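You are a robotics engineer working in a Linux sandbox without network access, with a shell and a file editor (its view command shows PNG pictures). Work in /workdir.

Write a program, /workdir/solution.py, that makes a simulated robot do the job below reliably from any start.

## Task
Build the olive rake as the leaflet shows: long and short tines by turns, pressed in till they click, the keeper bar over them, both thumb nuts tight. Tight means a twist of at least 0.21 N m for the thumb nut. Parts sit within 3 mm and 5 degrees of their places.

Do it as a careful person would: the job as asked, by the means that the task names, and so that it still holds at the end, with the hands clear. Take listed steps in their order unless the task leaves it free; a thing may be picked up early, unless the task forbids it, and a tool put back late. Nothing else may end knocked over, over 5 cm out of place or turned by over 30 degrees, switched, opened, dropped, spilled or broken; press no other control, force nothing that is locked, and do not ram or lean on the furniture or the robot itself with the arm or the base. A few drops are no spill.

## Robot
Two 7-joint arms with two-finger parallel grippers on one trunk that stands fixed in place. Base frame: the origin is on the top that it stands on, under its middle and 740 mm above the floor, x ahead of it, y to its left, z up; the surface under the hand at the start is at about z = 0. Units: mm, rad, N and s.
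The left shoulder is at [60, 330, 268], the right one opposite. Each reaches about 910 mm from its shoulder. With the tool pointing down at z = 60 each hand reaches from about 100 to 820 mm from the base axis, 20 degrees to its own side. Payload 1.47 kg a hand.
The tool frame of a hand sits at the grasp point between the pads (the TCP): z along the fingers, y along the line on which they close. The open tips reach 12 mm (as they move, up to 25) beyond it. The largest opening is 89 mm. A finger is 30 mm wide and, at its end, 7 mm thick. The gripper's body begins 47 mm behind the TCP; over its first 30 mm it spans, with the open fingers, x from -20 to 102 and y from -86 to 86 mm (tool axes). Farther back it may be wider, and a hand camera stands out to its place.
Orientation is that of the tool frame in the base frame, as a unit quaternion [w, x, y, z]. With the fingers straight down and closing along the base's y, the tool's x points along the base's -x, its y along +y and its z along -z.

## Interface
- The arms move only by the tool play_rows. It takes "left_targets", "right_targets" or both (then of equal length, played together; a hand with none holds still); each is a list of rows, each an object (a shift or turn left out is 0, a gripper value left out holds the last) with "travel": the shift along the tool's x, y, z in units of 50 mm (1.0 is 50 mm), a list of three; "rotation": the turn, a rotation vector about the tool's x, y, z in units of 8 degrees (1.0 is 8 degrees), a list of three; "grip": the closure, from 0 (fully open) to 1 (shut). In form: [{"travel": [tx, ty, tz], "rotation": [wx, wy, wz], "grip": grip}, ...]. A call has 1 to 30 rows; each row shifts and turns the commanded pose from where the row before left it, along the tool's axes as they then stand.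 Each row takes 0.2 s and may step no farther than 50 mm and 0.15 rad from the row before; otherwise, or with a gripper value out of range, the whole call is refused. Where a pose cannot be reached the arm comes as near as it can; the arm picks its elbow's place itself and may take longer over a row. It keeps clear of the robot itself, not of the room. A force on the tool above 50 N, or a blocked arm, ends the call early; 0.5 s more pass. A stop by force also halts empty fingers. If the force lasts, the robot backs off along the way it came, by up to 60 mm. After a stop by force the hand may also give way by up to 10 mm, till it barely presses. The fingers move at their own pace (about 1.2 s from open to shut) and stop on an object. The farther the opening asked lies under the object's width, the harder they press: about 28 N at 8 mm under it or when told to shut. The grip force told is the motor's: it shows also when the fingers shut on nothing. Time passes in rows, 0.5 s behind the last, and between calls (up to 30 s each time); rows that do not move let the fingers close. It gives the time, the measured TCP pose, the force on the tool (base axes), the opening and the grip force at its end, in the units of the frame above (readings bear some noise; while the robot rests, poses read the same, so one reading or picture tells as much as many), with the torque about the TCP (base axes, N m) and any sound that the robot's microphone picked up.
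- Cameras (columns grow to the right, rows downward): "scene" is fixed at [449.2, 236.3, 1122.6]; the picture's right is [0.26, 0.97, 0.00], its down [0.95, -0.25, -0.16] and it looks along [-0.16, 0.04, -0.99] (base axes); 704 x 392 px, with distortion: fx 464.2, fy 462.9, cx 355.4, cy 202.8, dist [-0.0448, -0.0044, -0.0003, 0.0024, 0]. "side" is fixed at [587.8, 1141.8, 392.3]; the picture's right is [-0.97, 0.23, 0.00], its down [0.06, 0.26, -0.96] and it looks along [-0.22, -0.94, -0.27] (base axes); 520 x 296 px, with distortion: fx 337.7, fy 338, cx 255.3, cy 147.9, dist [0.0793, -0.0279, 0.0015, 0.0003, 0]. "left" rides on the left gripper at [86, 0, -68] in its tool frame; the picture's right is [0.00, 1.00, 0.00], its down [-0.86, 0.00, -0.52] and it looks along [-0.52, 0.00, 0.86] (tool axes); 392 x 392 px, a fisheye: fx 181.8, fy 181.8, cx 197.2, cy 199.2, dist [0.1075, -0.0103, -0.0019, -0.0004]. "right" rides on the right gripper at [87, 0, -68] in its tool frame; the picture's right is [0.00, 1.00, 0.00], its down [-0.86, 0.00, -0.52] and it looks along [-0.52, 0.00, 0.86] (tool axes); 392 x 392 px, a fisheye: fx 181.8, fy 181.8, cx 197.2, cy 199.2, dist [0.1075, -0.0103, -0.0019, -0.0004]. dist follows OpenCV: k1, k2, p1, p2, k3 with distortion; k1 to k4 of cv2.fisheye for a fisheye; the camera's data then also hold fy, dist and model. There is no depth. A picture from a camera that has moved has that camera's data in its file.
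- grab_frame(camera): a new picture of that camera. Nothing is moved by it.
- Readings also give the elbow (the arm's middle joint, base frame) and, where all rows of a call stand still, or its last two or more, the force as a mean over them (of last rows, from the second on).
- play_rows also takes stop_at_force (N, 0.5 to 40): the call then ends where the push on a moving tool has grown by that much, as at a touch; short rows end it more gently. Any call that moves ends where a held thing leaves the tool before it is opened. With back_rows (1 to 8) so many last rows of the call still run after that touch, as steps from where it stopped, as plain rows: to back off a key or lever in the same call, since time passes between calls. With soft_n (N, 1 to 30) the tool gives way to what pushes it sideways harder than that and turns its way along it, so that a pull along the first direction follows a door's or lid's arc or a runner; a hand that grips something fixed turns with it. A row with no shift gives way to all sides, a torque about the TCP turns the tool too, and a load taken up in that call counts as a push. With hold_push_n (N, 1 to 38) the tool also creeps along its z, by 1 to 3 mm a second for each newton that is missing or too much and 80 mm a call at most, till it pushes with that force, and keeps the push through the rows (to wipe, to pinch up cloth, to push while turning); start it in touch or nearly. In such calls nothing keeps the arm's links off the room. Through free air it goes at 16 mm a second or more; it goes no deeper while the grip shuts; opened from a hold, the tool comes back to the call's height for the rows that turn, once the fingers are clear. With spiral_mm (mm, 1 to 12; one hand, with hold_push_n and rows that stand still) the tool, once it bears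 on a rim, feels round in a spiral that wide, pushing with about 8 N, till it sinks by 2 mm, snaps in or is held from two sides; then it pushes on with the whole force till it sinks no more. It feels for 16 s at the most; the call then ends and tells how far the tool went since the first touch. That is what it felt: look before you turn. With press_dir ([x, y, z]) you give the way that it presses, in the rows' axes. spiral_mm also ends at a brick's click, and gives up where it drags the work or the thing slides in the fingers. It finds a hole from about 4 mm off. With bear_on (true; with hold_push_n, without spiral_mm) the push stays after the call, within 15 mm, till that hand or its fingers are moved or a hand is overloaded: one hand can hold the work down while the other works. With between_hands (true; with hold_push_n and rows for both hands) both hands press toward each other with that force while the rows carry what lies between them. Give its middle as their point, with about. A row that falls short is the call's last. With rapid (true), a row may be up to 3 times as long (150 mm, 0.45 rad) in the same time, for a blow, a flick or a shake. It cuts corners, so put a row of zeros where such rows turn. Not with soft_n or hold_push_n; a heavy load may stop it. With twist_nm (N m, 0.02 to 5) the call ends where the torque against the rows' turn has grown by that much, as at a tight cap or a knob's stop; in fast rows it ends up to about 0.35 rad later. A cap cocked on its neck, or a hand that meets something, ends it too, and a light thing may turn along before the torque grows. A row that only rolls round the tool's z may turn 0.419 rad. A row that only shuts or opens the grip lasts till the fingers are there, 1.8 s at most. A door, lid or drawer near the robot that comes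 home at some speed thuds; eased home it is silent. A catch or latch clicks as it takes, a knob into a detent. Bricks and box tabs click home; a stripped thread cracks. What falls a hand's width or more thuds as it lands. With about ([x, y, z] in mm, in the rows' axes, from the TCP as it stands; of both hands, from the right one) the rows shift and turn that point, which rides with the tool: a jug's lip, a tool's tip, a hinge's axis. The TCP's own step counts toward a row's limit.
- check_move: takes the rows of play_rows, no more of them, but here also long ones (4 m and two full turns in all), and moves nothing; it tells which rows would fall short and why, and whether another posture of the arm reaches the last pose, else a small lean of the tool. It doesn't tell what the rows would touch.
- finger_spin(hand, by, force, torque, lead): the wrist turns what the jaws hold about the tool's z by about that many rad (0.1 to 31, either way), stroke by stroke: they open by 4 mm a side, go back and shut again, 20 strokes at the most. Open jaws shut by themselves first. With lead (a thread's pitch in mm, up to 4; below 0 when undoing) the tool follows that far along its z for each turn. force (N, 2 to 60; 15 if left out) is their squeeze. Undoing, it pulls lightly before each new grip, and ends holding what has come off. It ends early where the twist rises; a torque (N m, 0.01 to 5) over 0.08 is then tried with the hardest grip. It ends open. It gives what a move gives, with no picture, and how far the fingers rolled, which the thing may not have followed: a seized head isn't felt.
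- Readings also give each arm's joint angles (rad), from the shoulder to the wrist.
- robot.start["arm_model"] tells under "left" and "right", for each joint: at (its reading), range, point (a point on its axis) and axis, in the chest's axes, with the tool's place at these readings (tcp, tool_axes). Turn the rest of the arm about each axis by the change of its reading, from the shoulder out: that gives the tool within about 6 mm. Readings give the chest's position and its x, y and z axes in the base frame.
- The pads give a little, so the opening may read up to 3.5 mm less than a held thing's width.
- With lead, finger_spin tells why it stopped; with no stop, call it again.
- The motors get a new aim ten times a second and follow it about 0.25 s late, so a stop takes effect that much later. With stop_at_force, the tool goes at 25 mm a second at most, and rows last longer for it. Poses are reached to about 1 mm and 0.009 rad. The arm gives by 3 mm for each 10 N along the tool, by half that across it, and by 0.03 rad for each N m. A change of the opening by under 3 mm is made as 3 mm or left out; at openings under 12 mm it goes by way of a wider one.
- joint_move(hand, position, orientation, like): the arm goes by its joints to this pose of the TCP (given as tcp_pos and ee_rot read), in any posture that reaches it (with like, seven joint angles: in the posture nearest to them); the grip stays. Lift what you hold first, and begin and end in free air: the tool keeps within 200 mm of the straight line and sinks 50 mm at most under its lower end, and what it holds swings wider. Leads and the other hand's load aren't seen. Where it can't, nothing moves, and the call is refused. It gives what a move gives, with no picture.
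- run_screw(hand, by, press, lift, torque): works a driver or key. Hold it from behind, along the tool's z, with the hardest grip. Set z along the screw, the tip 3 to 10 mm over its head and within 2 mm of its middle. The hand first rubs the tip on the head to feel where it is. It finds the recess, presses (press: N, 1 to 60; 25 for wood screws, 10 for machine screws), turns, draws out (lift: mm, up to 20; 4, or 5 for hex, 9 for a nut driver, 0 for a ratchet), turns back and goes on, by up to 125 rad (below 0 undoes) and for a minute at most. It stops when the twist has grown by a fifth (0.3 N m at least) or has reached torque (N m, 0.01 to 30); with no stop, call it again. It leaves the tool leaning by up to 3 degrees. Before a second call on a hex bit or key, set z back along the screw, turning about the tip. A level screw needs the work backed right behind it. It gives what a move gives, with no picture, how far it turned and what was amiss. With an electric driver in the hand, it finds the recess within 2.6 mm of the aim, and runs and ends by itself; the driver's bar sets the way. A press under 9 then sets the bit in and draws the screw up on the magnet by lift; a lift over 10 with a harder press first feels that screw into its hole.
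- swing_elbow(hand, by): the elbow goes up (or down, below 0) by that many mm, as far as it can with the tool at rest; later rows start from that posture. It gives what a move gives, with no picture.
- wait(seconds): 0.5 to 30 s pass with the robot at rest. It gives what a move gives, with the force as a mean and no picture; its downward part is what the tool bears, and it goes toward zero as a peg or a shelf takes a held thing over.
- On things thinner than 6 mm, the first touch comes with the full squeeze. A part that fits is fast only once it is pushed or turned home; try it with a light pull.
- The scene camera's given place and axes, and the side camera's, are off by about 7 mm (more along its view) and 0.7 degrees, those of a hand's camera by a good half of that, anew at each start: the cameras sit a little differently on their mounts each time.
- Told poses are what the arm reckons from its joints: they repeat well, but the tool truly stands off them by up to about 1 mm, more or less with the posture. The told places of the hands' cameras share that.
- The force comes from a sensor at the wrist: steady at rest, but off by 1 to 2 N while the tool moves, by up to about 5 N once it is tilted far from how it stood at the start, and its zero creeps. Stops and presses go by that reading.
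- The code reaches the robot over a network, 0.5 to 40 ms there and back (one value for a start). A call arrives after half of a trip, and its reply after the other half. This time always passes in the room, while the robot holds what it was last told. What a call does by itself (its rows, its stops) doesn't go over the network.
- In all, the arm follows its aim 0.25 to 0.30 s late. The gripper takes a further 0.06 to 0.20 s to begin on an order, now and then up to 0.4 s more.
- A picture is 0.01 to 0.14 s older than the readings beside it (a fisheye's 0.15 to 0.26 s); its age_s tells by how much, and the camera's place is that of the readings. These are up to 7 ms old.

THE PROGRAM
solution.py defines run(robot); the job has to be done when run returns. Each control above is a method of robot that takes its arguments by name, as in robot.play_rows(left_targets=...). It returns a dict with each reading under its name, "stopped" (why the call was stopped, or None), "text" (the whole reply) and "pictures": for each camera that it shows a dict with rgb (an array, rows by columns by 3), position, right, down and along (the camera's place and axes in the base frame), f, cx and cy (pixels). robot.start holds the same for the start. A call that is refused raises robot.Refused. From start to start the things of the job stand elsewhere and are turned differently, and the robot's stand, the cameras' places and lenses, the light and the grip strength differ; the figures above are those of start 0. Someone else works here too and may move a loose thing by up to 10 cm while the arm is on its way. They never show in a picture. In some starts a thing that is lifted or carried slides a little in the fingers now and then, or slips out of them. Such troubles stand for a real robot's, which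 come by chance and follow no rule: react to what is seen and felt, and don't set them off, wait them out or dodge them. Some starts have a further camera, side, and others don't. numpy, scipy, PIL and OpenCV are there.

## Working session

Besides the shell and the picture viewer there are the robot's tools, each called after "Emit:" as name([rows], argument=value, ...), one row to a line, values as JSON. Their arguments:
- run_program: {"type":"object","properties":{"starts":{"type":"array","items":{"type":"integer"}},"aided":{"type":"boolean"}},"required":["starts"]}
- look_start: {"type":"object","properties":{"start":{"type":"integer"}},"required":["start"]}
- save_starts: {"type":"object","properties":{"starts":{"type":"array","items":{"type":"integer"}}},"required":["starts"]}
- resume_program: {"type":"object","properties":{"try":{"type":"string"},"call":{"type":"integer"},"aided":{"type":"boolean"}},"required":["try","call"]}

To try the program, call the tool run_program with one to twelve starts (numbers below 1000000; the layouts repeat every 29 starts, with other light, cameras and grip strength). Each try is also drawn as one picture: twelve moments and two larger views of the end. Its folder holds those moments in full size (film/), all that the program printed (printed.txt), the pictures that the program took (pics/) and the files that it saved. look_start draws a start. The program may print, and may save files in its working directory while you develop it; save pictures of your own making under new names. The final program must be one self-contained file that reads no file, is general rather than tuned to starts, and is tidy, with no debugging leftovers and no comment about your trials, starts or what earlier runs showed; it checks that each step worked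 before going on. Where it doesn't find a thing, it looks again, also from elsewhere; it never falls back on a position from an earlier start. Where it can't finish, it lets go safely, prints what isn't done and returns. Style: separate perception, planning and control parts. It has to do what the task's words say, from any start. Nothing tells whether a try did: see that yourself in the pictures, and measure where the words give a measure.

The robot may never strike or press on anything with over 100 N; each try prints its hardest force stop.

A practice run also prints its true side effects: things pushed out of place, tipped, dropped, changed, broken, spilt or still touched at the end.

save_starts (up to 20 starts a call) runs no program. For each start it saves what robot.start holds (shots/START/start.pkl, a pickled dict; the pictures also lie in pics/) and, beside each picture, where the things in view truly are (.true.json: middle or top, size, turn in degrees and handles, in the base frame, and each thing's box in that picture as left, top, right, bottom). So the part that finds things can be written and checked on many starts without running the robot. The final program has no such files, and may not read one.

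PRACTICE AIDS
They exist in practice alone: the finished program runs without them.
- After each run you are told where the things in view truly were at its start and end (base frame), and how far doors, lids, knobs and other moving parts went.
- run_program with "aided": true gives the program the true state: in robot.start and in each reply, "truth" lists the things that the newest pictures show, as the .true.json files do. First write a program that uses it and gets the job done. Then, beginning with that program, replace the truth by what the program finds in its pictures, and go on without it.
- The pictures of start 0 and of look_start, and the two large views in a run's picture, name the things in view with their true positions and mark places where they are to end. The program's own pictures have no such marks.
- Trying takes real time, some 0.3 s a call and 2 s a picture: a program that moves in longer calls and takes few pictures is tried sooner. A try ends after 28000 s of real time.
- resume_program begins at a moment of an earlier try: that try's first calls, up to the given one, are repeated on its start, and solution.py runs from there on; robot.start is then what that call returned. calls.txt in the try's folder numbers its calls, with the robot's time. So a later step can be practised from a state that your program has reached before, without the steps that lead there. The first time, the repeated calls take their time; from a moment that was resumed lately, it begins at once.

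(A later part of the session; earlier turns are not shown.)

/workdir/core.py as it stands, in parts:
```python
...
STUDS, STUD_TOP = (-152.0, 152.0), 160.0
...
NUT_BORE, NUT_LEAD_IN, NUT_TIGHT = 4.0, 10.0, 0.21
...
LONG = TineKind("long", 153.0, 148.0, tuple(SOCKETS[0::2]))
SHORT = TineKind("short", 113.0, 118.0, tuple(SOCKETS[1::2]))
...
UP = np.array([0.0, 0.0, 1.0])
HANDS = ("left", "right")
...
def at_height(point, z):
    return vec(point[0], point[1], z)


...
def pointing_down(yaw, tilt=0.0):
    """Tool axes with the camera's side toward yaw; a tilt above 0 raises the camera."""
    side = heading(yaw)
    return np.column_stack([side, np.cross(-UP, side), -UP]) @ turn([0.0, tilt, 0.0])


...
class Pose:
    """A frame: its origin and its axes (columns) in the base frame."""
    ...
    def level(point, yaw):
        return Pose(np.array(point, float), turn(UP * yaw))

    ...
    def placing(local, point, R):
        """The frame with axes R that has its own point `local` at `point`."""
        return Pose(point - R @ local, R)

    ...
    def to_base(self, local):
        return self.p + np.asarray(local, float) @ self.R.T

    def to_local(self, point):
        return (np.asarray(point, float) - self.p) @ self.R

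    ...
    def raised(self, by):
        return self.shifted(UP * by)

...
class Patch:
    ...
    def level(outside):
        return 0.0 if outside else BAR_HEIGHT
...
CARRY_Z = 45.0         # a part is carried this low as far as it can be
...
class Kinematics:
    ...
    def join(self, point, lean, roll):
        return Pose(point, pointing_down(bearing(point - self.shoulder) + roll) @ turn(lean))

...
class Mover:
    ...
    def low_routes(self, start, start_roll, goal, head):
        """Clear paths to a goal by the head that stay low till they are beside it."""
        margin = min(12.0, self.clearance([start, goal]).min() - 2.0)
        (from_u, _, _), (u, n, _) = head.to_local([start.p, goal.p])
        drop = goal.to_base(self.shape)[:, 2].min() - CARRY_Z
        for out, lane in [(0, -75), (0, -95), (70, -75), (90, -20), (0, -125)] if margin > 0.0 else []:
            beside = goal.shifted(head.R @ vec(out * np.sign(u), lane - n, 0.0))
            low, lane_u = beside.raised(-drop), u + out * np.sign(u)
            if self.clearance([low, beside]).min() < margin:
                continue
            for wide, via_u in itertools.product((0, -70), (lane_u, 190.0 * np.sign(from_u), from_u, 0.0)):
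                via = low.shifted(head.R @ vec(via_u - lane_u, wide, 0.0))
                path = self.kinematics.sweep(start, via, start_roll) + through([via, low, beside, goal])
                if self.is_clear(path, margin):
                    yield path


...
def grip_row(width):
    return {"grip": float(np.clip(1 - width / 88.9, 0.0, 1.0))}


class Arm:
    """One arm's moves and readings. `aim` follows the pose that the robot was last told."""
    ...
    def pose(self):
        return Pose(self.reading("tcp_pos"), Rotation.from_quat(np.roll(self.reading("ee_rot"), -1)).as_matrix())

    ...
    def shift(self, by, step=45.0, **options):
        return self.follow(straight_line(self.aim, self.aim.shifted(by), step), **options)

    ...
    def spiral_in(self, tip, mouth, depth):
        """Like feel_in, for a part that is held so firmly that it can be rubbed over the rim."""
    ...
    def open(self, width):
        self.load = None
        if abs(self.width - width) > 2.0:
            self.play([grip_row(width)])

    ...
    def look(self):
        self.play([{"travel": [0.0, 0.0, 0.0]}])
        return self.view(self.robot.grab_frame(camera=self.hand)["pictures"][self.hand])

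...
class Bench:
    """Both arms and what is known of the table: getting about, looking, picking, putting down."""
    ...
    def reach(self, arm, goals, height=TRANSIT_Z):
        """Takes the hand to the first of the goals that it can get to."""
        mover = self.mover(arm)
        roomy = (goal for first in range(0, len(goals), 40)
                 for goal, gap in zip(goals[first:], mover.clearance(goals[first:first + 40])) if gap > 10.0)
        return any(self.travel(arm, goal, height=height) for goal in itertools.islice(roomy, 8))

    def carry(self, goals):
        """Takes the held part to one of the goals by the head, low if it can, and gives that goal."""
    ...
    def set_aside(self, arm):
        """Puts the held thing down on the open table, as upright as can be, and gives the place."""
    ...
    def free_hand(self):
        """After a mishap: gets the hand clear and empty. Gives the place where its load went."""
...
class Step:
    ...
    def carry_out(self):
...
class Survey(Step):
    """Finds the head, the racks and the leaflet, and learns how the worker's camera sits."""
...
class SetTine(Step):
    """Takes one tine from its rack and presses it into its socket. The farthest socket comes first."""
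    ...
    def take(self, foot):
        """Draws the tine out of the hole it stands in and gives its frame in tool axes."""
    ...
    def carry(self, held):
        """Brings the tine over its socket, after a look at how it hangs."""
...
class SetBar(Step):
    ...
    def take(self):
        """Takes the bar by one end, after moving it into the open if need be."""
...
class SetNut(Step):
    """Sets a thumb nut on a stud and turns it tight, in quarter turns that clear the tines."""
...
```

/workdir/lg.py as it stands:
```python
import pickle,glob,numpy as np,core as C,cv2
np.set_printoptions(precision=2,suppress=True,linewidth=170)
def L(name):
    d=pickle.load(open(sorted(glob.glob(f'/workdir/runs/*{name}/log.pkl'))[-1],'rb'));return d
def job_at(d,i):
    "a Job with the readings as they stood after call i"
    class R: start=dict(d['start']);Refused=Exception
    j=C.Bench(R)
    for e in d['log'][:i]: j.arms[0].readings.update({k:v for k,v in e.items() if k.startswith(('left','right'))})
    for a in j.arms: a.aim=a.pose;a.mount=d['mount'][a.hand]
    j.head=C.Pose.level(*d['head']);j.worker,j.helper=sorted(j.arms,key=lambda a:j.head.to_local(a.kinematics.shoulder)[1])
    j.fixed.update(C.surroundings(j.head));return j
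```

```bash
cd /workdir && python - <<'E'
def sub(f,a,b,n=1):
    s=open(f).read();assert s.count(a)>=1,(f,a);open(f,'w').write(s.replace(a,b) if n==0 else s.replace(a,b,n))
f='src/e_plan.py'
sub(f,'''        drop = goal.to_base(self.shape)[:, 2].min() - CARRY_Z
        for out, lane in [(0, -75), (0, -95), (70, -75), (90, -20), (0, -125)] if margin > 0.0 else []:
''','''        lowest = goal.to_base(self.shape)[:, 2].min()
        lanes = [(0, -75), (0, -95), (70, -75), (90, -20), (0, -125)] if margin > 0.0 else []
        for height, (out, lane) in itertools.product((CARRY_Z, 2 * CARRY_Z), lanes):
''')
sub(f,'beside.raised(-drop)','beside.raised(height - lowest)')
E
cat > src/z_dev.py <<'E'
# ---- development wrapper (not part of the program)
DROPS = {}          # part -> (chance on a first lift, chance on later lifts, latest time)
EXPERIMENT = None
#OPTIONS
_run = run
def run(robot):
    import pickle, traceback, time, sys, builtins
    log = []; notes = []; jobs = []; plan = {}
    rng = np.random.default_rng(int(abs(robot.start["pictures"]["scene"]["position"][0]) * 1000) + 1)
    def callers():
        f = sys._getframe(2); names = []; step = None
        while f is not None and len(names) < 16:
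            names.append(f.f_code.co_name)
            if isinstance(f.f_locals.get('self'), Step): step = f.f_locals['self']
            f = f.f_back
        return names, step
    def slip(kw):
        "opens the fingers in mid-carry, to practise the recovery"
        hand = [h for h in HANDS if h + '_targets' in kw][0]; arm = jobs[0].arms[HANDS.index(hand)]
        rows = kw[hand + '_targets']
        if arm.load is None or plan.get('at') is None: return None
        k = int(max(0, plan['at']) / 0.2); plan['at'] -= 0.2 * len(rows) + 0.5
        if k >= len(rows) or len(kw) > 1 or any('grip' in r for r in rows): return None
        plan['at'] = None; k = min(k, 27)
        rows = [dict(r) for r in rows[:k + 3]]; rows[k].update(grip_row(arm.width + 9))
        robot.play_rows(**{hand + '_targets': rows})
        r = robot.play_rows(**{hand + '_targets': [grip_row(0.0)]})
        r['stopped'] = 'injected: the held thing left the tool'
        return r
    class W:
        start = robot.start
        Refused = robot.Refused
        def __getattr__(s, k):
            def call(**kw):
                r = (slip(kw) if k == 'play_rows' else None) or getattr(robot, k)(**kw)
                e = {a: b for a, b in r.items() if a not in ('pictures', 'text') and (a != 'truth' or k == 'grab_frame')}
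                e['call'] = k; e['kw'] = {a: (len(b) if a.endswith('targets') else b) for a, b in kw.items()}
                if k == 'check_move' or r.get('stopped') or 'heard' in r.get('text', '') or 'spiral_mm' in kw: e['text'] = r['text']
                if k == 'grab_frame': e['pictures'] = r['pictures']
                e['stack'], step = callers(); e['step'] = step and step.name
                log.append(e)
                st = r.get('stopped') or ''
                if st and 'changed' not in st and 'torque grew' not in st and 'left the' not in st: say('  STOP', st[:90])
                return r
            return call
    G = globals(); said = []
    def say(*a):
        text = ' '.join(map(str, a)); notes.append((len(log), 'print', text))
        if text not in said[-1:] and len(said) < 40: builtins.print(len(log), text)
        said.append(text)
    G['print'] = say
    def watch(name):
        f = G[name]
        def g(*a, **k):
            r = f(*a, **k)
            plain = (r.p, r.R) if isinstance(r, Pose) else (r[0].p, r[0].R, r[1]) if isinstance(r, tuple) and isinstance(r[0], Pose) else r
            notes.append((len(log), name, plain, [v.usable for v in a[0]] if isinstance(a[0], list) else None, a[1] if isinstance(a[0], list) else None)); return r
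        G[name] = g
        return f
    kept = {n: watch(n) for n in ('fit_held_tine', 'fit_bar', 'fit_nut', 'fit_fallen_tine', 'fit_fallen_nut')}
    init, hold, lifted = Bench.__init__, Arm.hold, set()
    def keep(self, rb): jobs.append(self); init(self, rb)
    def hold_and_plan(self, *a):
        hold(self, *a); step = callers()[1]; plan['at'] = None
        for part, (first, later, latest) in DROPS.items():
            if step and part in step.name:
                if rng.random() < (later if step.name in lifted else first): plan['at'] = rng.uniform(0.3, latest)
                lifted.add(step.name)
    Bench.__init__ = keep; Arm.hold = hold_and_plan
    t = time.time()
    try: (EXPERIMENT or _run)(W())
    except Exception: builtins.print(traceback.format_exc()[-900:])
    Bench.__init__ = init; Arm.hold = hold; G.update(kept); del G['print']
    j = jobs[0]
    pickle.dump(dict(log=log, notes=notes, start=robot.start, head=None if j.head is None else (j.head.p, j.head.yaw), mount={a.hand: a.mount for a in j.arms}, fronts=j.leaflet_fronts), open('log.pkl', 'wb'))
    builtins.print('real %.0f s, cpu %.0f s' % (time.time() - t, time.process_time()))
E
cat > build.sh <<'E'
#!/bin/bash
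cd /workdir; cat src/[a-y]_*.py > core.py
if [ "$1" = final ]; then cp core.py solution.py; else
python - "$1" <<'P'
import sys
o=open(sys.argv[1]).read() if sys.argv[1] else ''
open('solution.py','w').write(open('core.py').read()+open('src/z_dev.py').read().replace('#OPTIONS',o))
P
fi
python -c "import core, solution"
E
cat > x_tines.py <<'E'
DROPS = {'tine': (1.0, 0.0, 12.0)}
def EXPERIMENT(robot):
    bench = Bench(robot)
    Survey(bench).carry_out()
    for kind in (LONG, SHORT):
        for n in range(len(kind.sockets)):
            step = SetTine(bench, kind, n); step.attempts = 4
            if not step.carry_out(): print('GIVEN UP')
            if step.near is not None and bench.worker.readings['clock'] > 2200: return
E
cat > x_nuts.py <<'E'
DROPS = {}
def EXPERIMENT(robot):
    bench = Bench(robot)
    Survey(bench).carry_out()
    arm, head = bench.worker, bench.head
    rng = np.random.default_rng(int(abs(robot.start["pictures"]["scene"]["position"][0]) * 1000))
    near = None
    for k in range(12):
        step = SetNut(bench, int(rng.integers(2))); step.near = near
        step.top = Pose.level(head.to_base([step.u, 0, STUD_TOP]), head.yaw + (step.u < 0) * np.pi)
        try:
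            held = step.take()
            if k % 3 == 0:
                held.p[:2] += rng.uniform(-2.5, 2.5, 2)
                bench.carry([Pose.placing(held.p, step.top.p + UP * 25.0, pointing_down(step.top.yaw))])
                arm.look()
                arm.spiral_in(held.p, step.top.p, NUT_LEAD_IN)
                arm.look()
                arm.shift(UP * 35.0, 8.0)
            place = head.to_base([rng.uniform(-170, 170), rng.uniform(-120, -55), rng.uniform(90, 170)])
            R = pointing_down(head.yaw + rng.choice([0, np.pi]), rng.uniform(-0.5, 1.0))
            if not bench.reach(arm, [Pose(place + UP * z, R) for z in (0, 40, 80, 120)]): bench.set_aside(arm)
            arm.open(44.0); near = at_height(arm.pose.p, 0.0); bench.nuts_lie_upright = False
        except Trouble as t:
            print(k, t); near = bench.free_hand(); bench.nuts_lie_upright = False
        if arm.readings['clock'] > 1200: return
E
./build.sh x_tines.py; python t14b.py | grep high; cat > lv.py <<'E'
from lg import *
import sys
# lv.py run from to : list calls
def show(d,a,b,skip=('check_move','grab_frame')):
    H=C.Pose.level(*d['head']);h=job_at(d,1).worker.hand
    for i in range(a,min(b,len(d['log']))):
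        e=d['log'][i]
        for n in d.get('notes',[]):
            if n[0]==i:
                r=n[2];print('   >',n[1],r if isinstance(r,str) or r is None else (H.to_local(r[0]).round(1),(r[1][:,2]@H.R).round(2),*np.round(r[2:],2)) if isinstance(r,tuple) else H.to_local(r).round(1))
        if e['call'] in skip or e['stack'][1]=='look': continue
        hh=h if any(k.startswith(h) for k in e['kw']) or not any(k.endswith('targets') for k in e['kw']) else [x for x in('left','right') if x!=h][0]
        st=[s for s in e['stack'] if s not in('play','follow','shift','go','carry_out','run','attempt','<genexpr>','take_route','travel','reach','call')][:2]
        print(i+1,'/'.join(st),*list(e['kw'].values())[:2],'' if hh==h else 'HELPER',*(H.to_local(e[hh+'_tcp_pos']).round(1) if hh+'_tcp_pos' in e else ''),'w',e.get(hh+'_width'),'S' if e.get('stopped') else '','' if 'heard' not in e.get('text','') else 'HEARD')
if __name__=='__main__': show(L(sys.argv[1]),int(sys.argv[2]),int(sys.argv[3]),() if len(sys.argv)>4 else ('check_move','grab_frame'))
E
```

```text
27 | t0 g6 dyaw -104 high | t30 g14 dyaw -92
```

```bash
cd /workdir && ls && cat build.sh && wc -l src/* && cat src/a_base.py src/b_view.py
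```

```text
__pycache__
build.sh
core.py
dev.py
keep
lg.py
lv.py
m1.py
m2.py
m3.py
m4.py
mont.py
pics
pv.py
runs
shots
show.py
solution.py
src
start0
t1.py
t10.py
t11.py
t12.py
t13.py
t14.py
t14b.py
t14c.py
t15.py
t16.py
t17.py
t18.py
t2.py
t3.py
t4.py
t5.py
t6.py
t7.py
t8.py
t9.py
v
x_drop.py
x_nuts.py
x_tines.py
#!/bin/bash
cd /workdir; cat src/[a-y]_*.py > core.py
if [ "$1" = final ]; then cp core.py solution.py; else
python - "$1" <<'P'
import sys
o=open(sys.argv[1]).read() if sys.argv[1] else ''
open('solution.py','w').write(open('core.py').read()+open('src/z_dev.py').read().replace('#OPTIONS',o))
P
fi
python -c "import core, solution"
   151 src/a_base.py
   203 src/b_view.py
   135 src/c_find.py
   171 src/d_tine.py
   425 src/e_plan.py
   197 src/h_arm.py
   306 src/j_bench.py
   100 src/k_survey.py
   156 src/l_tines.py
    97 src/m_bar.py
   138 src/n_nuts.py
    18 src/r_run.py
    76 src/z_dev.py
  2173 total
"""Builds the olive rake: long tines, short tines, keeper bar, two thumb nuts.

The file has four parts: geometry, perception (pictures to places), planning (places to
poses and paths) and control (the robot's moves and the steps of the job).
Lengths are in mm, angles in rad, forces in N, twists in N m.
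"""
import contextlib
import itertools
from dataclasses import dataclass

import cv2
import numpy as np
from scipy.optimize import least_squares
from scipy.spatial.transform import Rotation

# The kit. Places along the head are counted from its middle, heights from the table.
HEAD_LENGTH, HEAD_WIDTH = 340.0, 32.0
SOCKET_Z, SOCKET_RADIUS = 118.0, 6.2
SOCKETS = 22.0 * np.arange(-5, 6)
STUDS, STUD_TOP = (-152.0, 152.0), 160.0
RACK_Z, RACK_PITCH = 30.0, 34.0
SHANK, COLLAR, COLLAR_RADIUS = 18.0, 10.0, 7.0
BAR_LENGTH, BAR_WIDTH, BAR_HEIGHT, BAR_SEAT = 340.0, 32.0, 12.0, 130.0
BAR_EXTENT = (-BAR_LENGTH / 2, BAR_LENGTH / 2), (-BAR_WIDTH / 2, BAR_WIDTH / 2), (0.0, BAR_HEIGHT)
NUT_RADIUS, NUT_HEIGHT, NUT_LEAD = 15.0, 16.0, 1.25
NUT_BORE, NUT_LEAD_IN, NUT_TIGHT = 4.0, 10.0, 0.21
HUB_RADIUS, HUB_HEIGHT = 8.5, 5.0
PLATE_Z = 12.0
DEBUG = False


@dataclass(frozen=True)
class TineKind:
    name: str
    length: float
    grip: float        # where the TCP holds it, from its foot
    sockets: tuple

    def radius(self, along):
        body = np.interp(along, [SHANK + COLLAR, self.length], [4.5, 3.0])
        return np.where((along > SHANK) & (along < SHANK + COLLAR), COLLAR_RADIUS, body)

    @property
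    def outline(self):
        return np.outer(np.linspace(0.0, self.length, 12), UP)


LONG = TineKind("long", 153.0, 148.0, tuple(SOCKETS[0::2]))
SHORT = TineKind("short", 113.0, 118.0, tuple(SOCKETS[1::2]))
TINE_TOP = SOCKET_Z - SHANK + LONG.length
LEAFLET_STRIPS = np.arange(-405, 406, 90)

UP = np.array([0.0, 0.0, 1.0])
HANDS = ("left", "right")

NUT_MIDDLE = UP * (HUB_HEIGHT + NUT_HEIGHT) / 2
NUT_OUTLINE = np.array([(radius * np.cos(angle), radius * np.sin(angle), z)
                        for radius, z in [(HUB_RADIUS, 0.0), (NUT_RADIUS, HUB_HEIGHT), (NUT_RADIUS, NUT_HEIGHT)]
                        for angle in np.arange(16) * np.pi / 8])


# ======================================================================================
# Geometry
# ======================================================================================

def vec(*values):
    return np.array(values, float)


def norm(v):
    return np.linalg.norm(v, axis=-1)


def wrap(angle):
    return (angle + np.pi) % (2 * np.pi) - np.pi


def heading(angle):
    return vec(np.cos(angle), np.sin(angle), 0.0)


def bearing(v):
    return np.arctan2(v[..., 1], v[..., 0])


def at_height(point, z):
    return vec(point[0], point[1], z)


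def turn(rotation_vector):
    return Rotation.from_rotvec(rotation_vector).as_matrix()


def turn_vector(matrix):
    return Rotation.from_matrix(matrix).as_rotvec()


def pointing_down(yaw, tilt=0.0):
    """Tool axes with the camera's side toward yaw; a tilt above 0 raises the camera."""
    side = heading(yaw)
    return np.column_stack([side, np.cross(-UP, side), -UP]) @ turn([0.0, tilt, 0.0])


@dataclass
class Pose:
    """A frame: its origin and its axes (columns) in the base frame."""
    p: np.ndarray
    R: np.ndarray

    @staticmethod
    def level(point, yaw):
        return Pose(np.array(point, float), turn(UP * yaw))

    @staticmethod
    def placing(local, point, R):
        """The frame with axes R that has its own point `local` at `point`."""
        return Pose(point - R @ local, R)

    @property
    def yaw(self):
        return bearing(self.R[:, 0])

    def to_base(self, local):
        return self.p + np.asarray(local, float) @ self.R.T

    def to_local(self, point):
        return (np.asarray(point, float) - self.p) @ self.R

    def within(self, frame):
        """This frame in another frame's axes."""
        return Pose(frame.to_local(self.p), frame.R.T @ self.R)

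    def carrying(self, part):
        """Where a part is, whose frame is given in this frame's axes."""
        return Pose(self.to_base(part.p), self.R @ part.R)

    def carrier(self, part):
        """Where the carrier of a part stands, when the part is at this frame."""
        return Pose.placing(part.p, self.p, self.R @ part.R.T)

    def shifted(self, shift):
        return Pose(self.p + shift, self.R)

    def raised(self, by):
        return self.shifted(UP * by)

    def gap(self, other):
        """Distance and angle to another frame."""
        return norm(other.p - self.p), norm(turn_vector(self.R.T @ other.R))


# ======================================================================================
# Perception
# ======================================================================================

class View:
    """A picture with its camera's model. `mount` corrects the camera's told place and axes."""

    def __init__(self, picture, mount=np.zeros(6)):
        self.picture = picture
        self.rgb = picture["rgb"]
        told = np.array([picture["right"], picture["down"], picture["along"]], float)
        self.position = np.array(picture["position"]) + mount[:3] @ told
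        self.axes = turn(mount[3:]) @ told
        self.focal = vec(picture["f"], picture.get("fy", picture["f"]))
        self.centre = vec(picture["cx"], picture["cy"])
        self.dist = list(picture.get("dist", [])) + [0.0] * 5
        self.fisheye = picture.get("model") == "fisheye"
        self.usable = np.full(self.rgb.shape[:2], 0 if self.fisheye else 255, np.uint8)
        if self.fisheye:
            middle = tuple(int(c) for c in self.centre)
            cv2.circle(self.usable, middle, int(1.17 * self.focal[0]), 255, -1)

    def project(self, points):
        x, y, z = np.moveaxis((points - self.position) @ self.axes.T, -1, 0)
        k = self.dist
        if self.fisheye:
            radius = np.hypot(x, y) + 1e-9
            angle = np.minimum(np.arctan2(radius, z), 1.6)
            scale = angle * np.polyval([k[3], k[2], k[1], k[0], 1.0], angle ** 2) / radius
            flat = x * scale, y * scale
        else:
            depth = np.maximum(z, 0.6 * np.hypot(x, y) + 1e-9)
            a, b = x / depth, y / depth
            r2 = a * a + b * b
            scale = np.polyval([k[4], k[1], k[0], 1.0], r2)
            flat = (a * scale + 2 * k[2] * a * b + k[3] * (r2 + 2 * a * a),
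                    b * scale + 2 * k[3] * a * b + k[2] * (r2 + 2 * b * b))
        return np.stack(flat, -1) * self.focal + self.centre

    def sample(self, image, points):
        """The image's values at rows of points in space, and which of these the view shows."""
        pixels = self.project(points).astype(np.float32).reshape(-1, points.shape[-2], 2)
        values = cv2.remap(image, pixels, None, cv2.INTER_LINEAR)
        seen = cv2.remap(self.usable, pixels, None, cv2.INTER_NEAREST) > 0
        return values.reshape(points.shape[:-1]), seen.reshape(points.shape[:-1])

    def shows(self, point):
        col, row = np.round(self.project(point)).astype(int)
        rows, cols = self.usable.shape
        return 0 <= row < rows and 0 <= col < cols and self.usable[row, col] > 0

    def hide(self, points):
        """Leaves out the part of the picture that the hull of these points covers."""
        pixels = np.clip(self.project(points), -2000, 3000).astype(np.int32)
        cv2.fillConvexPoly(self.usable, cv2.convexHull(pixels), 0)


class Patch:
    """A view laid out on the x-y plane of a frame: columns run along x, rows along y."""

    def __init__(self, view, frame, half_x, half_y, step):
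        self.frame, self.step = frame, step
        self.xs = step * np.arange(-int(half_x / step), int(half_x / step) + 1)
        self.ys = step * np.arange(-int(half_y / step), int(half_y / step) + 1)
        x, y = np.meshgrid(self.xs, self.ys)
        self.pixels = view.project(frame.to_base(np.stack([x, y, 0 * x], -1))).astype(np.float32)
        self.rgb = np.maximum(cv2.remap(view.rgb.astype(np.float32), self.pixels, None,
                                        cv2.INTER_CUBIC), 0.0)
        self.seen = cv2.remap(view.usable, self.pixels, None, cv2.INTER_NEAREST) > 0

    def smooth(self, image, sigma):
        return cv2.GaussianBlur(image.astype(np.float32), (0, 0), sigma / self.step)

    def sample(self, image, x, y):
        """The image's values at places in the frame, for arrays of one shape."""
        x, y = np.broadcast_arrays(x, y)
        cols = ((x - self.xs[0]) / self.step).astype(np.float32).reshape(-1, x.shape[-1])
        rows = ((y - self.ys[0]) / self.step).astype(np.float32).reshape(-1, x.shape[-1])
        image = image.astype(np.float32)
        parts = [cv2.remap(image, cols[i:i + 30000], rows[i:i + 30000], cv2.INTER_LINEAR)
                 for i in range(0, len(cols), 30000)]
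        return np.concatenate(parts).reshape(x.shape)

    def kernel(self, reach, shape):
        """An averaging kernel over the places (x, y) for which shape(x, y) holds."""
        count = int(reach / self.step) + 1
        span = self.step * np.arange(-count, count + 1)
        weights = shape(*np.meshgrid(span, span)).astype(np.float32)
        return weights / weights.sum()

    def mean(self, image, kernel):
        return cv2.filter2D(image.astype(np.float32), -1, kernel, borderType=cv2.BORDER_CONSTANT)

    def ring_mean(self, image, inner, outer):
        return self.mean(image, self.kernel(
            outer, lambda x, y: (np.hypot(x, y) >= inner) & (np.hypot(x, y) <= outer)))

    def point(self, row, col):
        return self.frame.to_base([self.xs[col], self.ys[row], 0.0])


def ramp(value, low, high):
    return np.clip((value - low) / (high - low), 0.0, 1.0)


def greenness(rgb):
    red, green, blue = np.moveaxis(rgb, -1, 0)
    return ramp((green - np.maximum(red, blue)) / (green + 15.0), 0.04, 0.16)


def best_strip(patch, evidence, length, width, rim, yaws):
    """The strip with most evidence on it and least around it: its frame and that lead."""
    best = (None, -np.inf)
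    for yaw in yaws:
        def inside(x, y, margin=0.0):
            along = x * np.cos(yaw) + y * np.sin(yaw)
            across = y * np.cos(yaw) - x * np.sin(yaw)
            return (abs(along) <= length / 2 + margin) & (abs(across) <= width / 2 + margin)
        reach = length / 2 + width + rim
        kernel = (patch.kernel(reach, inside)
                  - patch.kernel(reach, lambda x, y: inside(x, y, rim) & ~inside(x, y, rim / 3)))
        score = patch.mean(evidence, kernel)
        row, col = np.unravel_index(np.argmax(score), score.shape)
        if score[row, col] > best[1]:
            best = (Pose.level(patch.point(row, col), patch.frame.yaw + yaw), score[row, col])
    return best


def find_head(views):
    """The head's rough frame (x along it, y away from the robot), or None."""
    found = []
    for view in views:
        patch = Patch(view, Pose.level([350.0, 0.0, SOCKET_Z], 0.0), 500, 700, 5.0)
        green = greenness(patch.smooth(patch.rgb, 3.0)) * patch.seen
        found.append(best_strip(patch, green, HEAD_LENGTH, HEAD_WIDTH, 45.0,
                                np.radians(np.arange(0, 180, 2.5))))
    frame, score = max(found, key=lambda item: item[1])
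    if score < 0.4:
        return None
    facing_away = frame.R[:, 1] @ frame.p > 0
    return Pose.level(at_height(frame.p, 0.0), frame.yaw + (0.0 if facing_away else np.pi))


def fit_circle(patch, image, x, y, radius, reach):
    """The middle of the circle near (x, y) across which the image rises most evenly."""
    angles = np.linspace(0, 2 * np.pi, 36, endpoint=False)
    span = np.linspace(-reach, reach, 25)
    xs, ys = np.meshgrid(x + span, y + span)

    def ring(r):
        return patch.sample(image, xs[..., None] + r * np.cos(angles),
                            ys[..., None] + r * np.sin(angles))
    rise = ring(radius + 0.7) - ring(radius - 0.7)
    score = np.tanh(rise / (np.percentile(abs(rise), 75) + 1e-6)).mean(-1)
    weights = np.maximum(score - 0.93 * score.max(), 0.0) + 1e-12
    return np.average(xs, weights=weights), np.average(ys, weights=weights), score.max()


def find_sockets(view, head, slack):
    """The pixels of the head's sockets by their numbers. The frame may be off by `slack`."""
    patch = Patch(view, head.raised(SOCKET_Z), 135 + slack, 25 + 1.5 * slack, 0.5)
    rgb = patch.smooth(patch.rgb, 0.5)
    level = np.log(rgb[..., 1] + 8.0)
    around = patch.ring_mean(greenness(rgb) * patch.seen, 8.0, 10.5)
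    dip = patch.ring_mean(level, 8.0, 10.5) - patch.ring_mean(level, 0.0, 5.5)
    hole = ramp(dip, 0.0, 0.8) * ramp(around, 0.6, 0.9)
    shifts = np.arange(-slack, slack + 0.1, 1.0)
    dx, dy, slope, scale = (grid.ravel() for grid in np.meshgrid(
        shifts, shifts, np.linspace(-1, 1, 15) * slack / 300, np.linspace(0.94, 1.06, 9)))
    xs = dx[:, None] + scale[:, None] * SOCKETS
    ys = dy[:, None] + slope[:, None] * SOCKETS
    scores = patch.sample(hole, xs, ys)
    best = np.argmax(scores.sum(1))
    found = {}
    for number in np.flatnonzero(scores[best] > 0.25):
        x, y, fit = fit_circle(patch, level, xs[best, number], ys[best, number],
                               SOCKET_RADIUS * scale[best], 2.5)
        if fit > 0.55:
            found[number] = view.project(patch.frame.to_base([x, y, 0.0]))
    return found


def fit_head_and_mount(sightings, head):
    """The head's frame and the camera's mount error that explain the sockets seen.

    Each sighting is a picture with its find_sockets result. Also gives the misfit in pixels.
    """
    spread = vec(4.0, 4.0, 6.0, 0.008, 0.008, 0.008)

    def unpack(values):
        return Pose.level(head.p + vec(*values[:2], 0.0), head.yaw + values[2] / 200), values[3:] * spread

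    def misfits(values):
        frame, mount = unpack(values)
        return np.concatenate([
            (View(picture, mount).project(frame.to_base([[SOCKETS[n], 0.0, SOCKET_Z] for n in found]))
             - np.array(list(found.values()))).ravel() for picture, found in sightings])

    fit = least_squares(lambda values: np.r_[misfits(values), 0.6 * values[3:]], np.zeros(9),
                        loss="soft_l1", f_scale=0.7)
    return *unpack(fit.x), float(np.sqrt(np.mean(misfits(fit.x) ** 2)))
```

```bash
cd /workdir && cat src/c_find.py src/d_tine.py
```

```text
def climb(score, spread, rounds=5, count=400):
    """The offsets, searched within about `spread`, at which score(offsets) peaks, and that peak."""
    random = np.random.default_rng(0)
    middle, spread = np.zeros(len(spread)), np.array(spread, float)
    for _ in range(rounds):
        trials = middle + spread * random.uniform(-1, 1, (count, len(spread)))
        best = trials[np.argsort(score(trials))[-count // 25:]]
        middle, spread = best.mean(0), np.maximum(2.5 * best.std(0), 0.25 * spread)
    return middle, float(score(middle[None])[0])


def edge_score(view, image, inner, outer, scale):
    """How plainly the image stands higher at the inner points than at their outer partners."""
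    (high, seen_in), (low, seen_out) = view.sample(image, inner), view.sample(image, outer)
    seen = seen_in & seen_out
    return (np.tanh((high - low) / scale) * seen).sum(-1) / np.maximum(seen.sum(-1), seen.shape[-1] / 3)


def vividness(rgb):
    """High on orange, yellow and brass, lower on wood, about 0 on grey and green."""
    rgb = cv2.GaussianBlur(rgb.astype(np.float32), (0, 0), 0.6)
    return (rgb[..., 0] - rgb[..., 2]) / (rgb[..., 0] + rgb[..., 2] + 25.0)


def darkness(rgb):
    return -np.log(cv2.GaussianBlur(rgb[..., 0].astype(np.float32), (0, 0), 0.6) + 20.0)


def tine_score(view, image, feet, axes, kind, span=(0.0, 1.0), band=1.3):
    """How well the sides of tines with these feet and axes (N x 3) show in a vividness image."""
    start = SHANK + COLLAR + 10.0
    along = start + (kind.length - 4.0 - start) * np.linspace(*span, 12)
    middles = feet[:, None] + along[:, None] * axes[:, None]
    side = np.cross(axes[:, None], middles - view.position)
    side /= norm(side)[..., None]
    radius = kind.radius(along)[:, None]
    return np.minimum(*(edge_score(view, image, middles + sign * (radius - band) * side,
                                   middles + sign * (radius + band) * side, 0.12) for sign in (-1, 1)))


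def find_rack(view, head, side):
    """The kind and the feet of the tines that stand in line beyond this end of the head."""
    image, best = vividness(view.rgb), (0.0, None, None)
    for kind in (LONG, SHORT):
        row = side * RACK_PITCH * np.arange(len(kind.sockets))

        def feet(places):
            u, n = places[:, :1] + row, places[:, 1:] + 0 * row
            return head.to_base(np.stack([u, n, 0 * u + RACK_Z - SHANK], -1))

        def score(places, band=1.3):
            points = feet(places).reshape(-1, 3)
            scores = tine_score(view, image, points, np.tile(UP, (len(points), 1)), kind, band=band)
            return scores.reshape(len(places), -1).mean(1)

        grid = np.array(list(itertools.product(side * np.arange(200, 300, 2.0), np.arange(-40, 31, 2.0))))
        rough = grid[np.argmax(score(grid, 2.5))]
        offsets, fit = climb(lambda trials: score(rough + trials), [2.5, 2.5])
        # Five short tines would also fit in a row of six long ones.
        if fit > 0.4 and fit * len(row) * kind.length > best[0]:
            best = (fit * len(row) * kind.length, kind, list(feet((rough + offsets)[None])[0]))
    return best[1:] if best[0] else None


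def find_leaflet_front(view, head):
    """For each strip along the head, how far behind it the view shows the bare table."""
    patch = Patch(view, Pose(head.to_base([0, 250, 0]), head.R), 450, 195, 5.0)
    wood = max(np.percentile(vividness(view.rgb)[view.usable > 0], 85), 0.25)
    taken = patch.ring_mean((vividness(patch.rgb) < 0.6 * wood) | ~patch.seen, 0.0, 12.0) > 0.4
    taken[-4:] = True
    return np.array([250 + patch.ys[np.argmax(taken[:, abs(patch.xs - u) <= 45].any(1))]
                     for u in LEAFLET_STRIPS])


def find_bar(view, around, half_x, half_y):
    """The rough frame of a dark bar that lies on the table, and a score from 0 to 1."""
    patch = Patch(view, around.raised(BAR_HEIGHT), half_x + 200, half_y + 200, 5.0)
    rgb = patch.smooth(patch.rgb, 3.0)
    wood = np.percentile(rgb[..., 0][patch.seen], 60) if patch.seen.any() else 255.0
    grey = 1 - ramp(np.ptp(rgb, axis=-1) / (rgb.max(-1) + 20.0), 0.18, 0.32)
    dark = grey * (1 - ramp(rgb[..., 0] / wood, 0.55, 0.75)) * patch.seen
    frame, score = best_strip(patch, dark, BAR_LENGTH, BAR_WIDTH, 30.0, np.radians(np.arange(0, 180, 2.0)))
    return Pose(at_height(frame.p, 0.0), frame.R), score


def bar_edges(eye, band):
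    """Pairs of points inside and outside the bar's outline and holes, in its own frame."""
    def level(outside):
        return 0.0 if outside else BAR_HEIGHT
    pairs = []
    for sign in (-1, 1):
        y, x = sign * BAR_WIDTH / 2, sign * BAR_LENGTH / 2
        z = level(sign * eye[1] > BAR_WIDTH / 2)
        pairs += [((u, y - sign * band, z), (u, y + sign * band, z)) for u in np.linspace(-162, 162, 19)]
        z = level(sign * eye[0] > BAR_LENGTH / 2)
        pairs += [((x - sign * band, n, z), (x + sign * band, n, z)) for n in np.linspace(-12, 12, 9)]
    return np.array(pairs).transpose(1, 0, 2)


def fit_bar(view, frame, spread):
    """The bar's frame near the given one (spread: three shifts, three turns), and the fit."""
    image = darkness(view.rgb)
    for band, share in ((4.0, 1.0), (1.5, 0.3)):
        inner, outer = bar_edges(frame.to_local(view.position), band)

        def score(trials):
            R = frame.R @ turn(trials[:, 3:])
            origin = frame.to_base(trials[:, :3])[:, None]
            return edge_score(view, image, origin + inner @ R.transpose(0, 2, 1),
                              origin + outer @ R.transpose(0, 2, 1), 0.5)
        offsets, fit = climb(score, share * np.array(spread))
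        frame = Pose(frame.to_base(offsets[:3]), frame.R @ turn(offsets[3:]))
    return frame, fit


def fit_nut(view, face, reach):
    """The middle of the nut's top face near the origin of the frame `face`, or None."""
    patch = Patch(view, face, reach + 25, reach + 25, 0.5)
    rgb = patch.smooth(patch.rgb, 0.5)
    level = np.log(rgb[..., 1] + 15.0)
    yellow = level - np.log(rgb[..., 2] + 15.0)
    mean = patch.ring_mean(level, 6.5, 12.5)
    spread = np.sqrt(np.maximum(patch.ring_mean(level ** 2, 6.5, 12.5) - mean ** 2, 0.0))
    beyond = [patch.ring_mean(image, 6.5, 12.5) - patch.ring_mean(image, 17.0, 22.0) for image in (level, yellow)]
    score = (ramp(mean - patch.ring_mean(level, 0.0, 3.0) - 1.5 * spread, 0.0, 1.5)
             * ramp(np.hypot(beyond[0], 1.5 * beyond[1]), 0.08, 0.3)
             * (patch.ring_mean(yellow, 6.5, 12.5) > 0.2))
    score *= np.hypot(*np.meshgrid(patch.xs, patch.ys)) <= reach
    row, col = np.unravel_index(np.argmax(score), score.shape)
    if score[row, col] < 0.1:
        return None
    x, y, _ = fit_circle(patch, level, patch.xs[col], patch.ys[row], NUT_BORE, 2.0)
    return face.to_base([x, y, 0.0])


def part_likeness(view):
    """From 0 on wood and on all that is duller, to 1 on the colours of tines and nuts."""
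    vivid = vividness(view.rgb)
    wood = np.percentile(vivid[view.usable > 0], 75)
    return ramp(vivid, wood, wood + 0.45 * (1 - wood))


def find_spots(view, around, half_x, half_y):
    """Spots of a part's colour, laid out on the table, as (place, length, breadth)."""
    patch = Patch(view, around.raised(10.0), half_x, half_y, 2.0)
    likeness = cv2.remap(part_likeness(view), patch.pixels, None, cv2.INTER_LINEAR) * patch.seen
    contours, _ = cv2.findContours((likeness > 0.45).astype(np.uint8), cv2.RETR_EXTERNAL,
                                   cv2.CHAIN_APPROX_SIMPLE)
    boxes = [cv2.minAreaRect(contour) for contour in contours]
    return [(at_height(patch.point(round(row), round(col)), 0.0),
             patch.step * (max(size) + 1), patch.step * (min(size) + 1))
            for (col, row), size, _ in boxes]


class Hull:
    """The space that has a part's colour from whichever side it is seen."""

    def __init__(self, views):
        self.views, self.images = views, [part_likeness(view) for view in views]

    def filling(self, points):
        """From 0 in free air to 1 within a part, for rows of points."""
        values, seen = np.swapaxes([view.sample(image, points)
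                                    for view, image in zip(self.views, self.images)], 0, 1)
        return (values * seen).sum(0) / np.maximum(seen.sum(0), 2.0) * (points[..., 2] > -2.0)

    def filled_points(self, place, reach, height, step):
        span = np.arange(-reach, reach, step)
        grid = place + np.stack(np.meshgrid(span, span, np.arange(step / 2, height, step)), -1)
        filling = self.filling(grid)
        return grid[filling > max(0.55, 0.8 * filling.max())]

    def best_line(self, place, length):
        """The middle and the direction of the fullest line of this length near the place."""
        points = self.filled_points(place, 170.0, 190.0, 3.0)
        if len(points) < 20:
            return None
        starts, ends = np.random.default_rng(0).choice(points, (2, 2000))
        axes = ends - starts + (norm(ends - starts) < 10.0)[:, None] * 20.0 * UP
        axes /= norm(axes)[:, None]
        along = np.linspace(-length, length, 81)
        sums = np.cumsum(self.filling(starts[:, None] + along[:, None] * axes[:, None]) ** 2, 1)
        line, first = np.unravel_index(np.argmax(sums[:, 40:] - sums[:, :-40]), (len(axes), 41))
        return starts[line] + along[first + 20] * axes[line], axes[line]


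class TineTemplate:
    """A tine's silhouette in one view, to be tried at places near a given one."""

    def __init__(self, view, image, kind, tine, upto=None):
        self.view, self.image = view, image
        sight = tine.to_base(UP * (upto or kind.length) / 2) - view.position
        slope = np.clip(np.tan(np.arccos(abs(sight @ tine.R[:, 2]) / norm(sight))), 0.3, 5.0)
        self.along = np.arange(-6.0 - 10.0 / slope, upto or kind.length + 10.0, 2.5)
        self.across = np.arange(-12.0, 12.1, 1.5)
        sections = np.arange(0.5, kind.length, 1.0)
        ahead = np.maximum(abs(self.along[:, None, None] - sections) - 0.5, 0.0) * slope
        inside = (kind.radius(sections) - np.hypot(ahead, self.across[:, None])).max(-1)
        self.shape = cv2.GaussianBlur(ramp(inside, -1.0, 1.0), (0, 0), 0.7).ravel()

    def match(self, feet, axes):
        """The correlation, from -1 to 1, for tines with these feet and axes (N x 3 each)."""
        middles = feet[:, None] + self.along[:, None] * axes[:, None]
        side = np.cross(axes[:, None], middles - self.view.position)
        side /= norm(side)[..., None]
        points = middles[:, :, None] + self.across[:, None] * side[:, :, None]
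        values, seen = self.view.sample(self.image, points.reshape(len(feet), -1, 3))
        share = seen.mean(1)
        a, b = ((x - (x * seen).mean(1, keepdims=True) / (share[:, None] + 1e-6)) * seen
                for x in (values, self.shape))
        correlation = (a * b).mean(1) / (np.sqrt((a * a).mean(1) * (b * b).mean(1)) + 2e-3)
        return correlation * ramp(share, 0.2, 0.6)


def frame_along(axis, point, along):
    """The frame with this z and a level y that has `point` so far along its z."""
    R = turn(UP * bearing(axis)) @ turn([0.0, np.arctan2(norm(axis[:2]), axis[2]), 0.0])
    return Pose.placing(UP * along, point, R)


def fit_fallen_tine(views, place, kind):
    """The frame (z from foot to tip) of a tine that lies, leans or stands near the place, or None."""
    hull, half = Hull(views), kind.length / 2
    line = hull.best_line(place, kind.length)
    best = (0.45, None)
    for sense in (1.0, -1.0) if line else ():
        rough = frame_along(sense * line[1], line[0], half)
        templates = [TineTemplate(view, image, kind, rough) for view, image in zip(views, hull.images)]

        def feet_and_axes(trials):
            axes = turn(trials[:, 3:] @ rough.R.T[:2]) @ rough.R[:, 2]
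            return rough.to_base(UP * half + trials[:, :3]) - half * axes, axes

        offsets, fit = climb(lambda trials: np.mean([template.match(*feet_and_axes(trials))
                                                     for template in templates], 0),
                             [4.0, 4.0, 14.0, 0.06, 0.06], rounds=7, count=300)
        if fit > best[0]:
            (foot,), (axis,) = feet_and_axes(offsets[None])
            best = (fit, settled(frame_along(axis, foot, 0.0), kind))
    return best[1]


def settled(tine, kind):
    """The frame of a tine that lies flat on its collar and tip, if this one nearly does."""
    collar = SHANK + COLLAR / 2
    slope = (3.0 - COLLAR_RADIUS) / (kind.length - 3.0 - collar)
    height = COLLAR_RADIUS + slope * (kind.length / 2 - collar)
    middle = at_height(tine.to_base(UP * kind.length / 2), height)
    flat = frame_along(heading(bearing(tine.R[:, 2])) + UP * slope, middle, kind.length / 2)
    above = (tine.to_base(kind.outline) - flat.to_base(kind.outline))[:, 2]
    return flat if above.max() < 4.0 else tine.raised(max(0.0, -tine.to_base(kind.outline)[:, 2].min()))


def fit_held_tine(view, pose, held, kind):
    """The frame, in tool axes, of a hanging tine that may have swung about the pads; and the fit."""
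    pads = vec(held.p[0], 0.0, 12.0)
    swings = turn(np.outer(np.radians(np.arange(-25.0, 25.0, 0.1)), [0, 1, 0]))
    feet, axes = pads + swings @ (held.p - pads), swings @ held.R
    template = TineTemplate(view, vividness(view.rgb), kind, pose.carrying(held), 60.0)
    fits = template.match(pose.to_base(feet), axes[:, :, 2] @ pose.R.T)
    best = np.argmax(fits)
    return Pose(feet[best], axes[best]), fits[best]


def nut_matches(view, place, axes):
    """How well a nut near the place matches the view with each of these axes, from -1 to 1."""
    frame = frame_along(view.position - place, place, 0.0)
    patch = Patch(view, frame, 30.0, 30.0, 1.0)
    if patch.seen.mean() < 0.8:
        return np.zeros(len(axes))
    _, green, blue = np.moveaxis(patch.rgb, -1, 0)
    wood = np.percentile(blue / (green + 1.0), 60)
    brass = ramp((wood * green - blue) / (np.percentile(green, 60) + 1.0), 0.06, 0.24)
    values, places = brass[patch.seen], np.stack(np.meshgrid(patch.xs, patch.ys), -1)[patch.seen]
    x, y = (places - np.average(places, 0, (values > 0.5) * (norm(places) < 24.0) + 1e-9)).T
    axes = axes @ frame.R
    lean, facing = norm(axes[:, :2])[:, None] + 1e-6, abs(axes[:, 2:]) + 0.02
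    along = (x * axes[:, :1] + y * axes[:, 1:2]) / lean + lean * (NUT_MIDDLE[2] - 0.5)
    across = (y * axes[:, :1] - x * axes[:, 1:2]) / lean
    shape = 0.0
    for radius, low, high in [(HUB_RADIUS, 0.0, HUB_HEIGHT), (NUT_RADIUS, HUB_HEIGHT, NUT_HEIGHT)]:
        beyond = abs(along - lean * (low + high) / 2) - lean * (high - low) / 2
        rim = facing * np.sqrt(np.maximum(radius ** 2 - across ** 2, 0.0))
        shape = np.maximum(shape, ramp(np.minimum(rim - beyond, radius - abs(across)), -1.0, 1.0))
    mouth = lean * NUT_HEIGHT * (axes[:, 2:] > 0.0)
    shape *= ramp(np.hypot((along - mouth) / facing, across), NUT_BORE - 1.0, NUT_BORE + 1.0)
    shape, values = shape - shape.mean(1, keepdims=True), values - values.mean()
    return shape @ values / (norm(shape) * norm(values) + 1.0)


def fit_fallen_nut(views, place, tilts):
    """The frame (z from hub to face) of a nut that lies near the place at one of the tilts, or None."""
    points = Hull(views).filled_points(place, 40.0, 50.0, 2.0)
    if len(points) < 200:
        return None
    middle = np.median(points, 0)
    axes = np.array([np.sin(tilt) * heading(yaw) + np.cos(tilt) * UP
                     for tilt in np.radians(tilts) for yaw in np.radians(np.arange(0, 360, 8))])
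    fits = np.mean([nut_matches(view, middle, axes) for view in views], 0)
    if DEBUG: print('   ', middle[2], fits.reshape(len(tilts), -1).max(1).round(2))
    nut = frame_along(axes[np.argmax(fits)], middle, NUT_MIDDLE[2])
    lowest = nut.to_base(NUT_OUTLINE)[:, 2].min()
    floor = min((0.0, PLATE_Z, RACK_Z), key=lambda floor: abs(floor + 3.0 - lowest))
    return nut.raised(floor - lowest) if fits.max() > 0.55 else None
```

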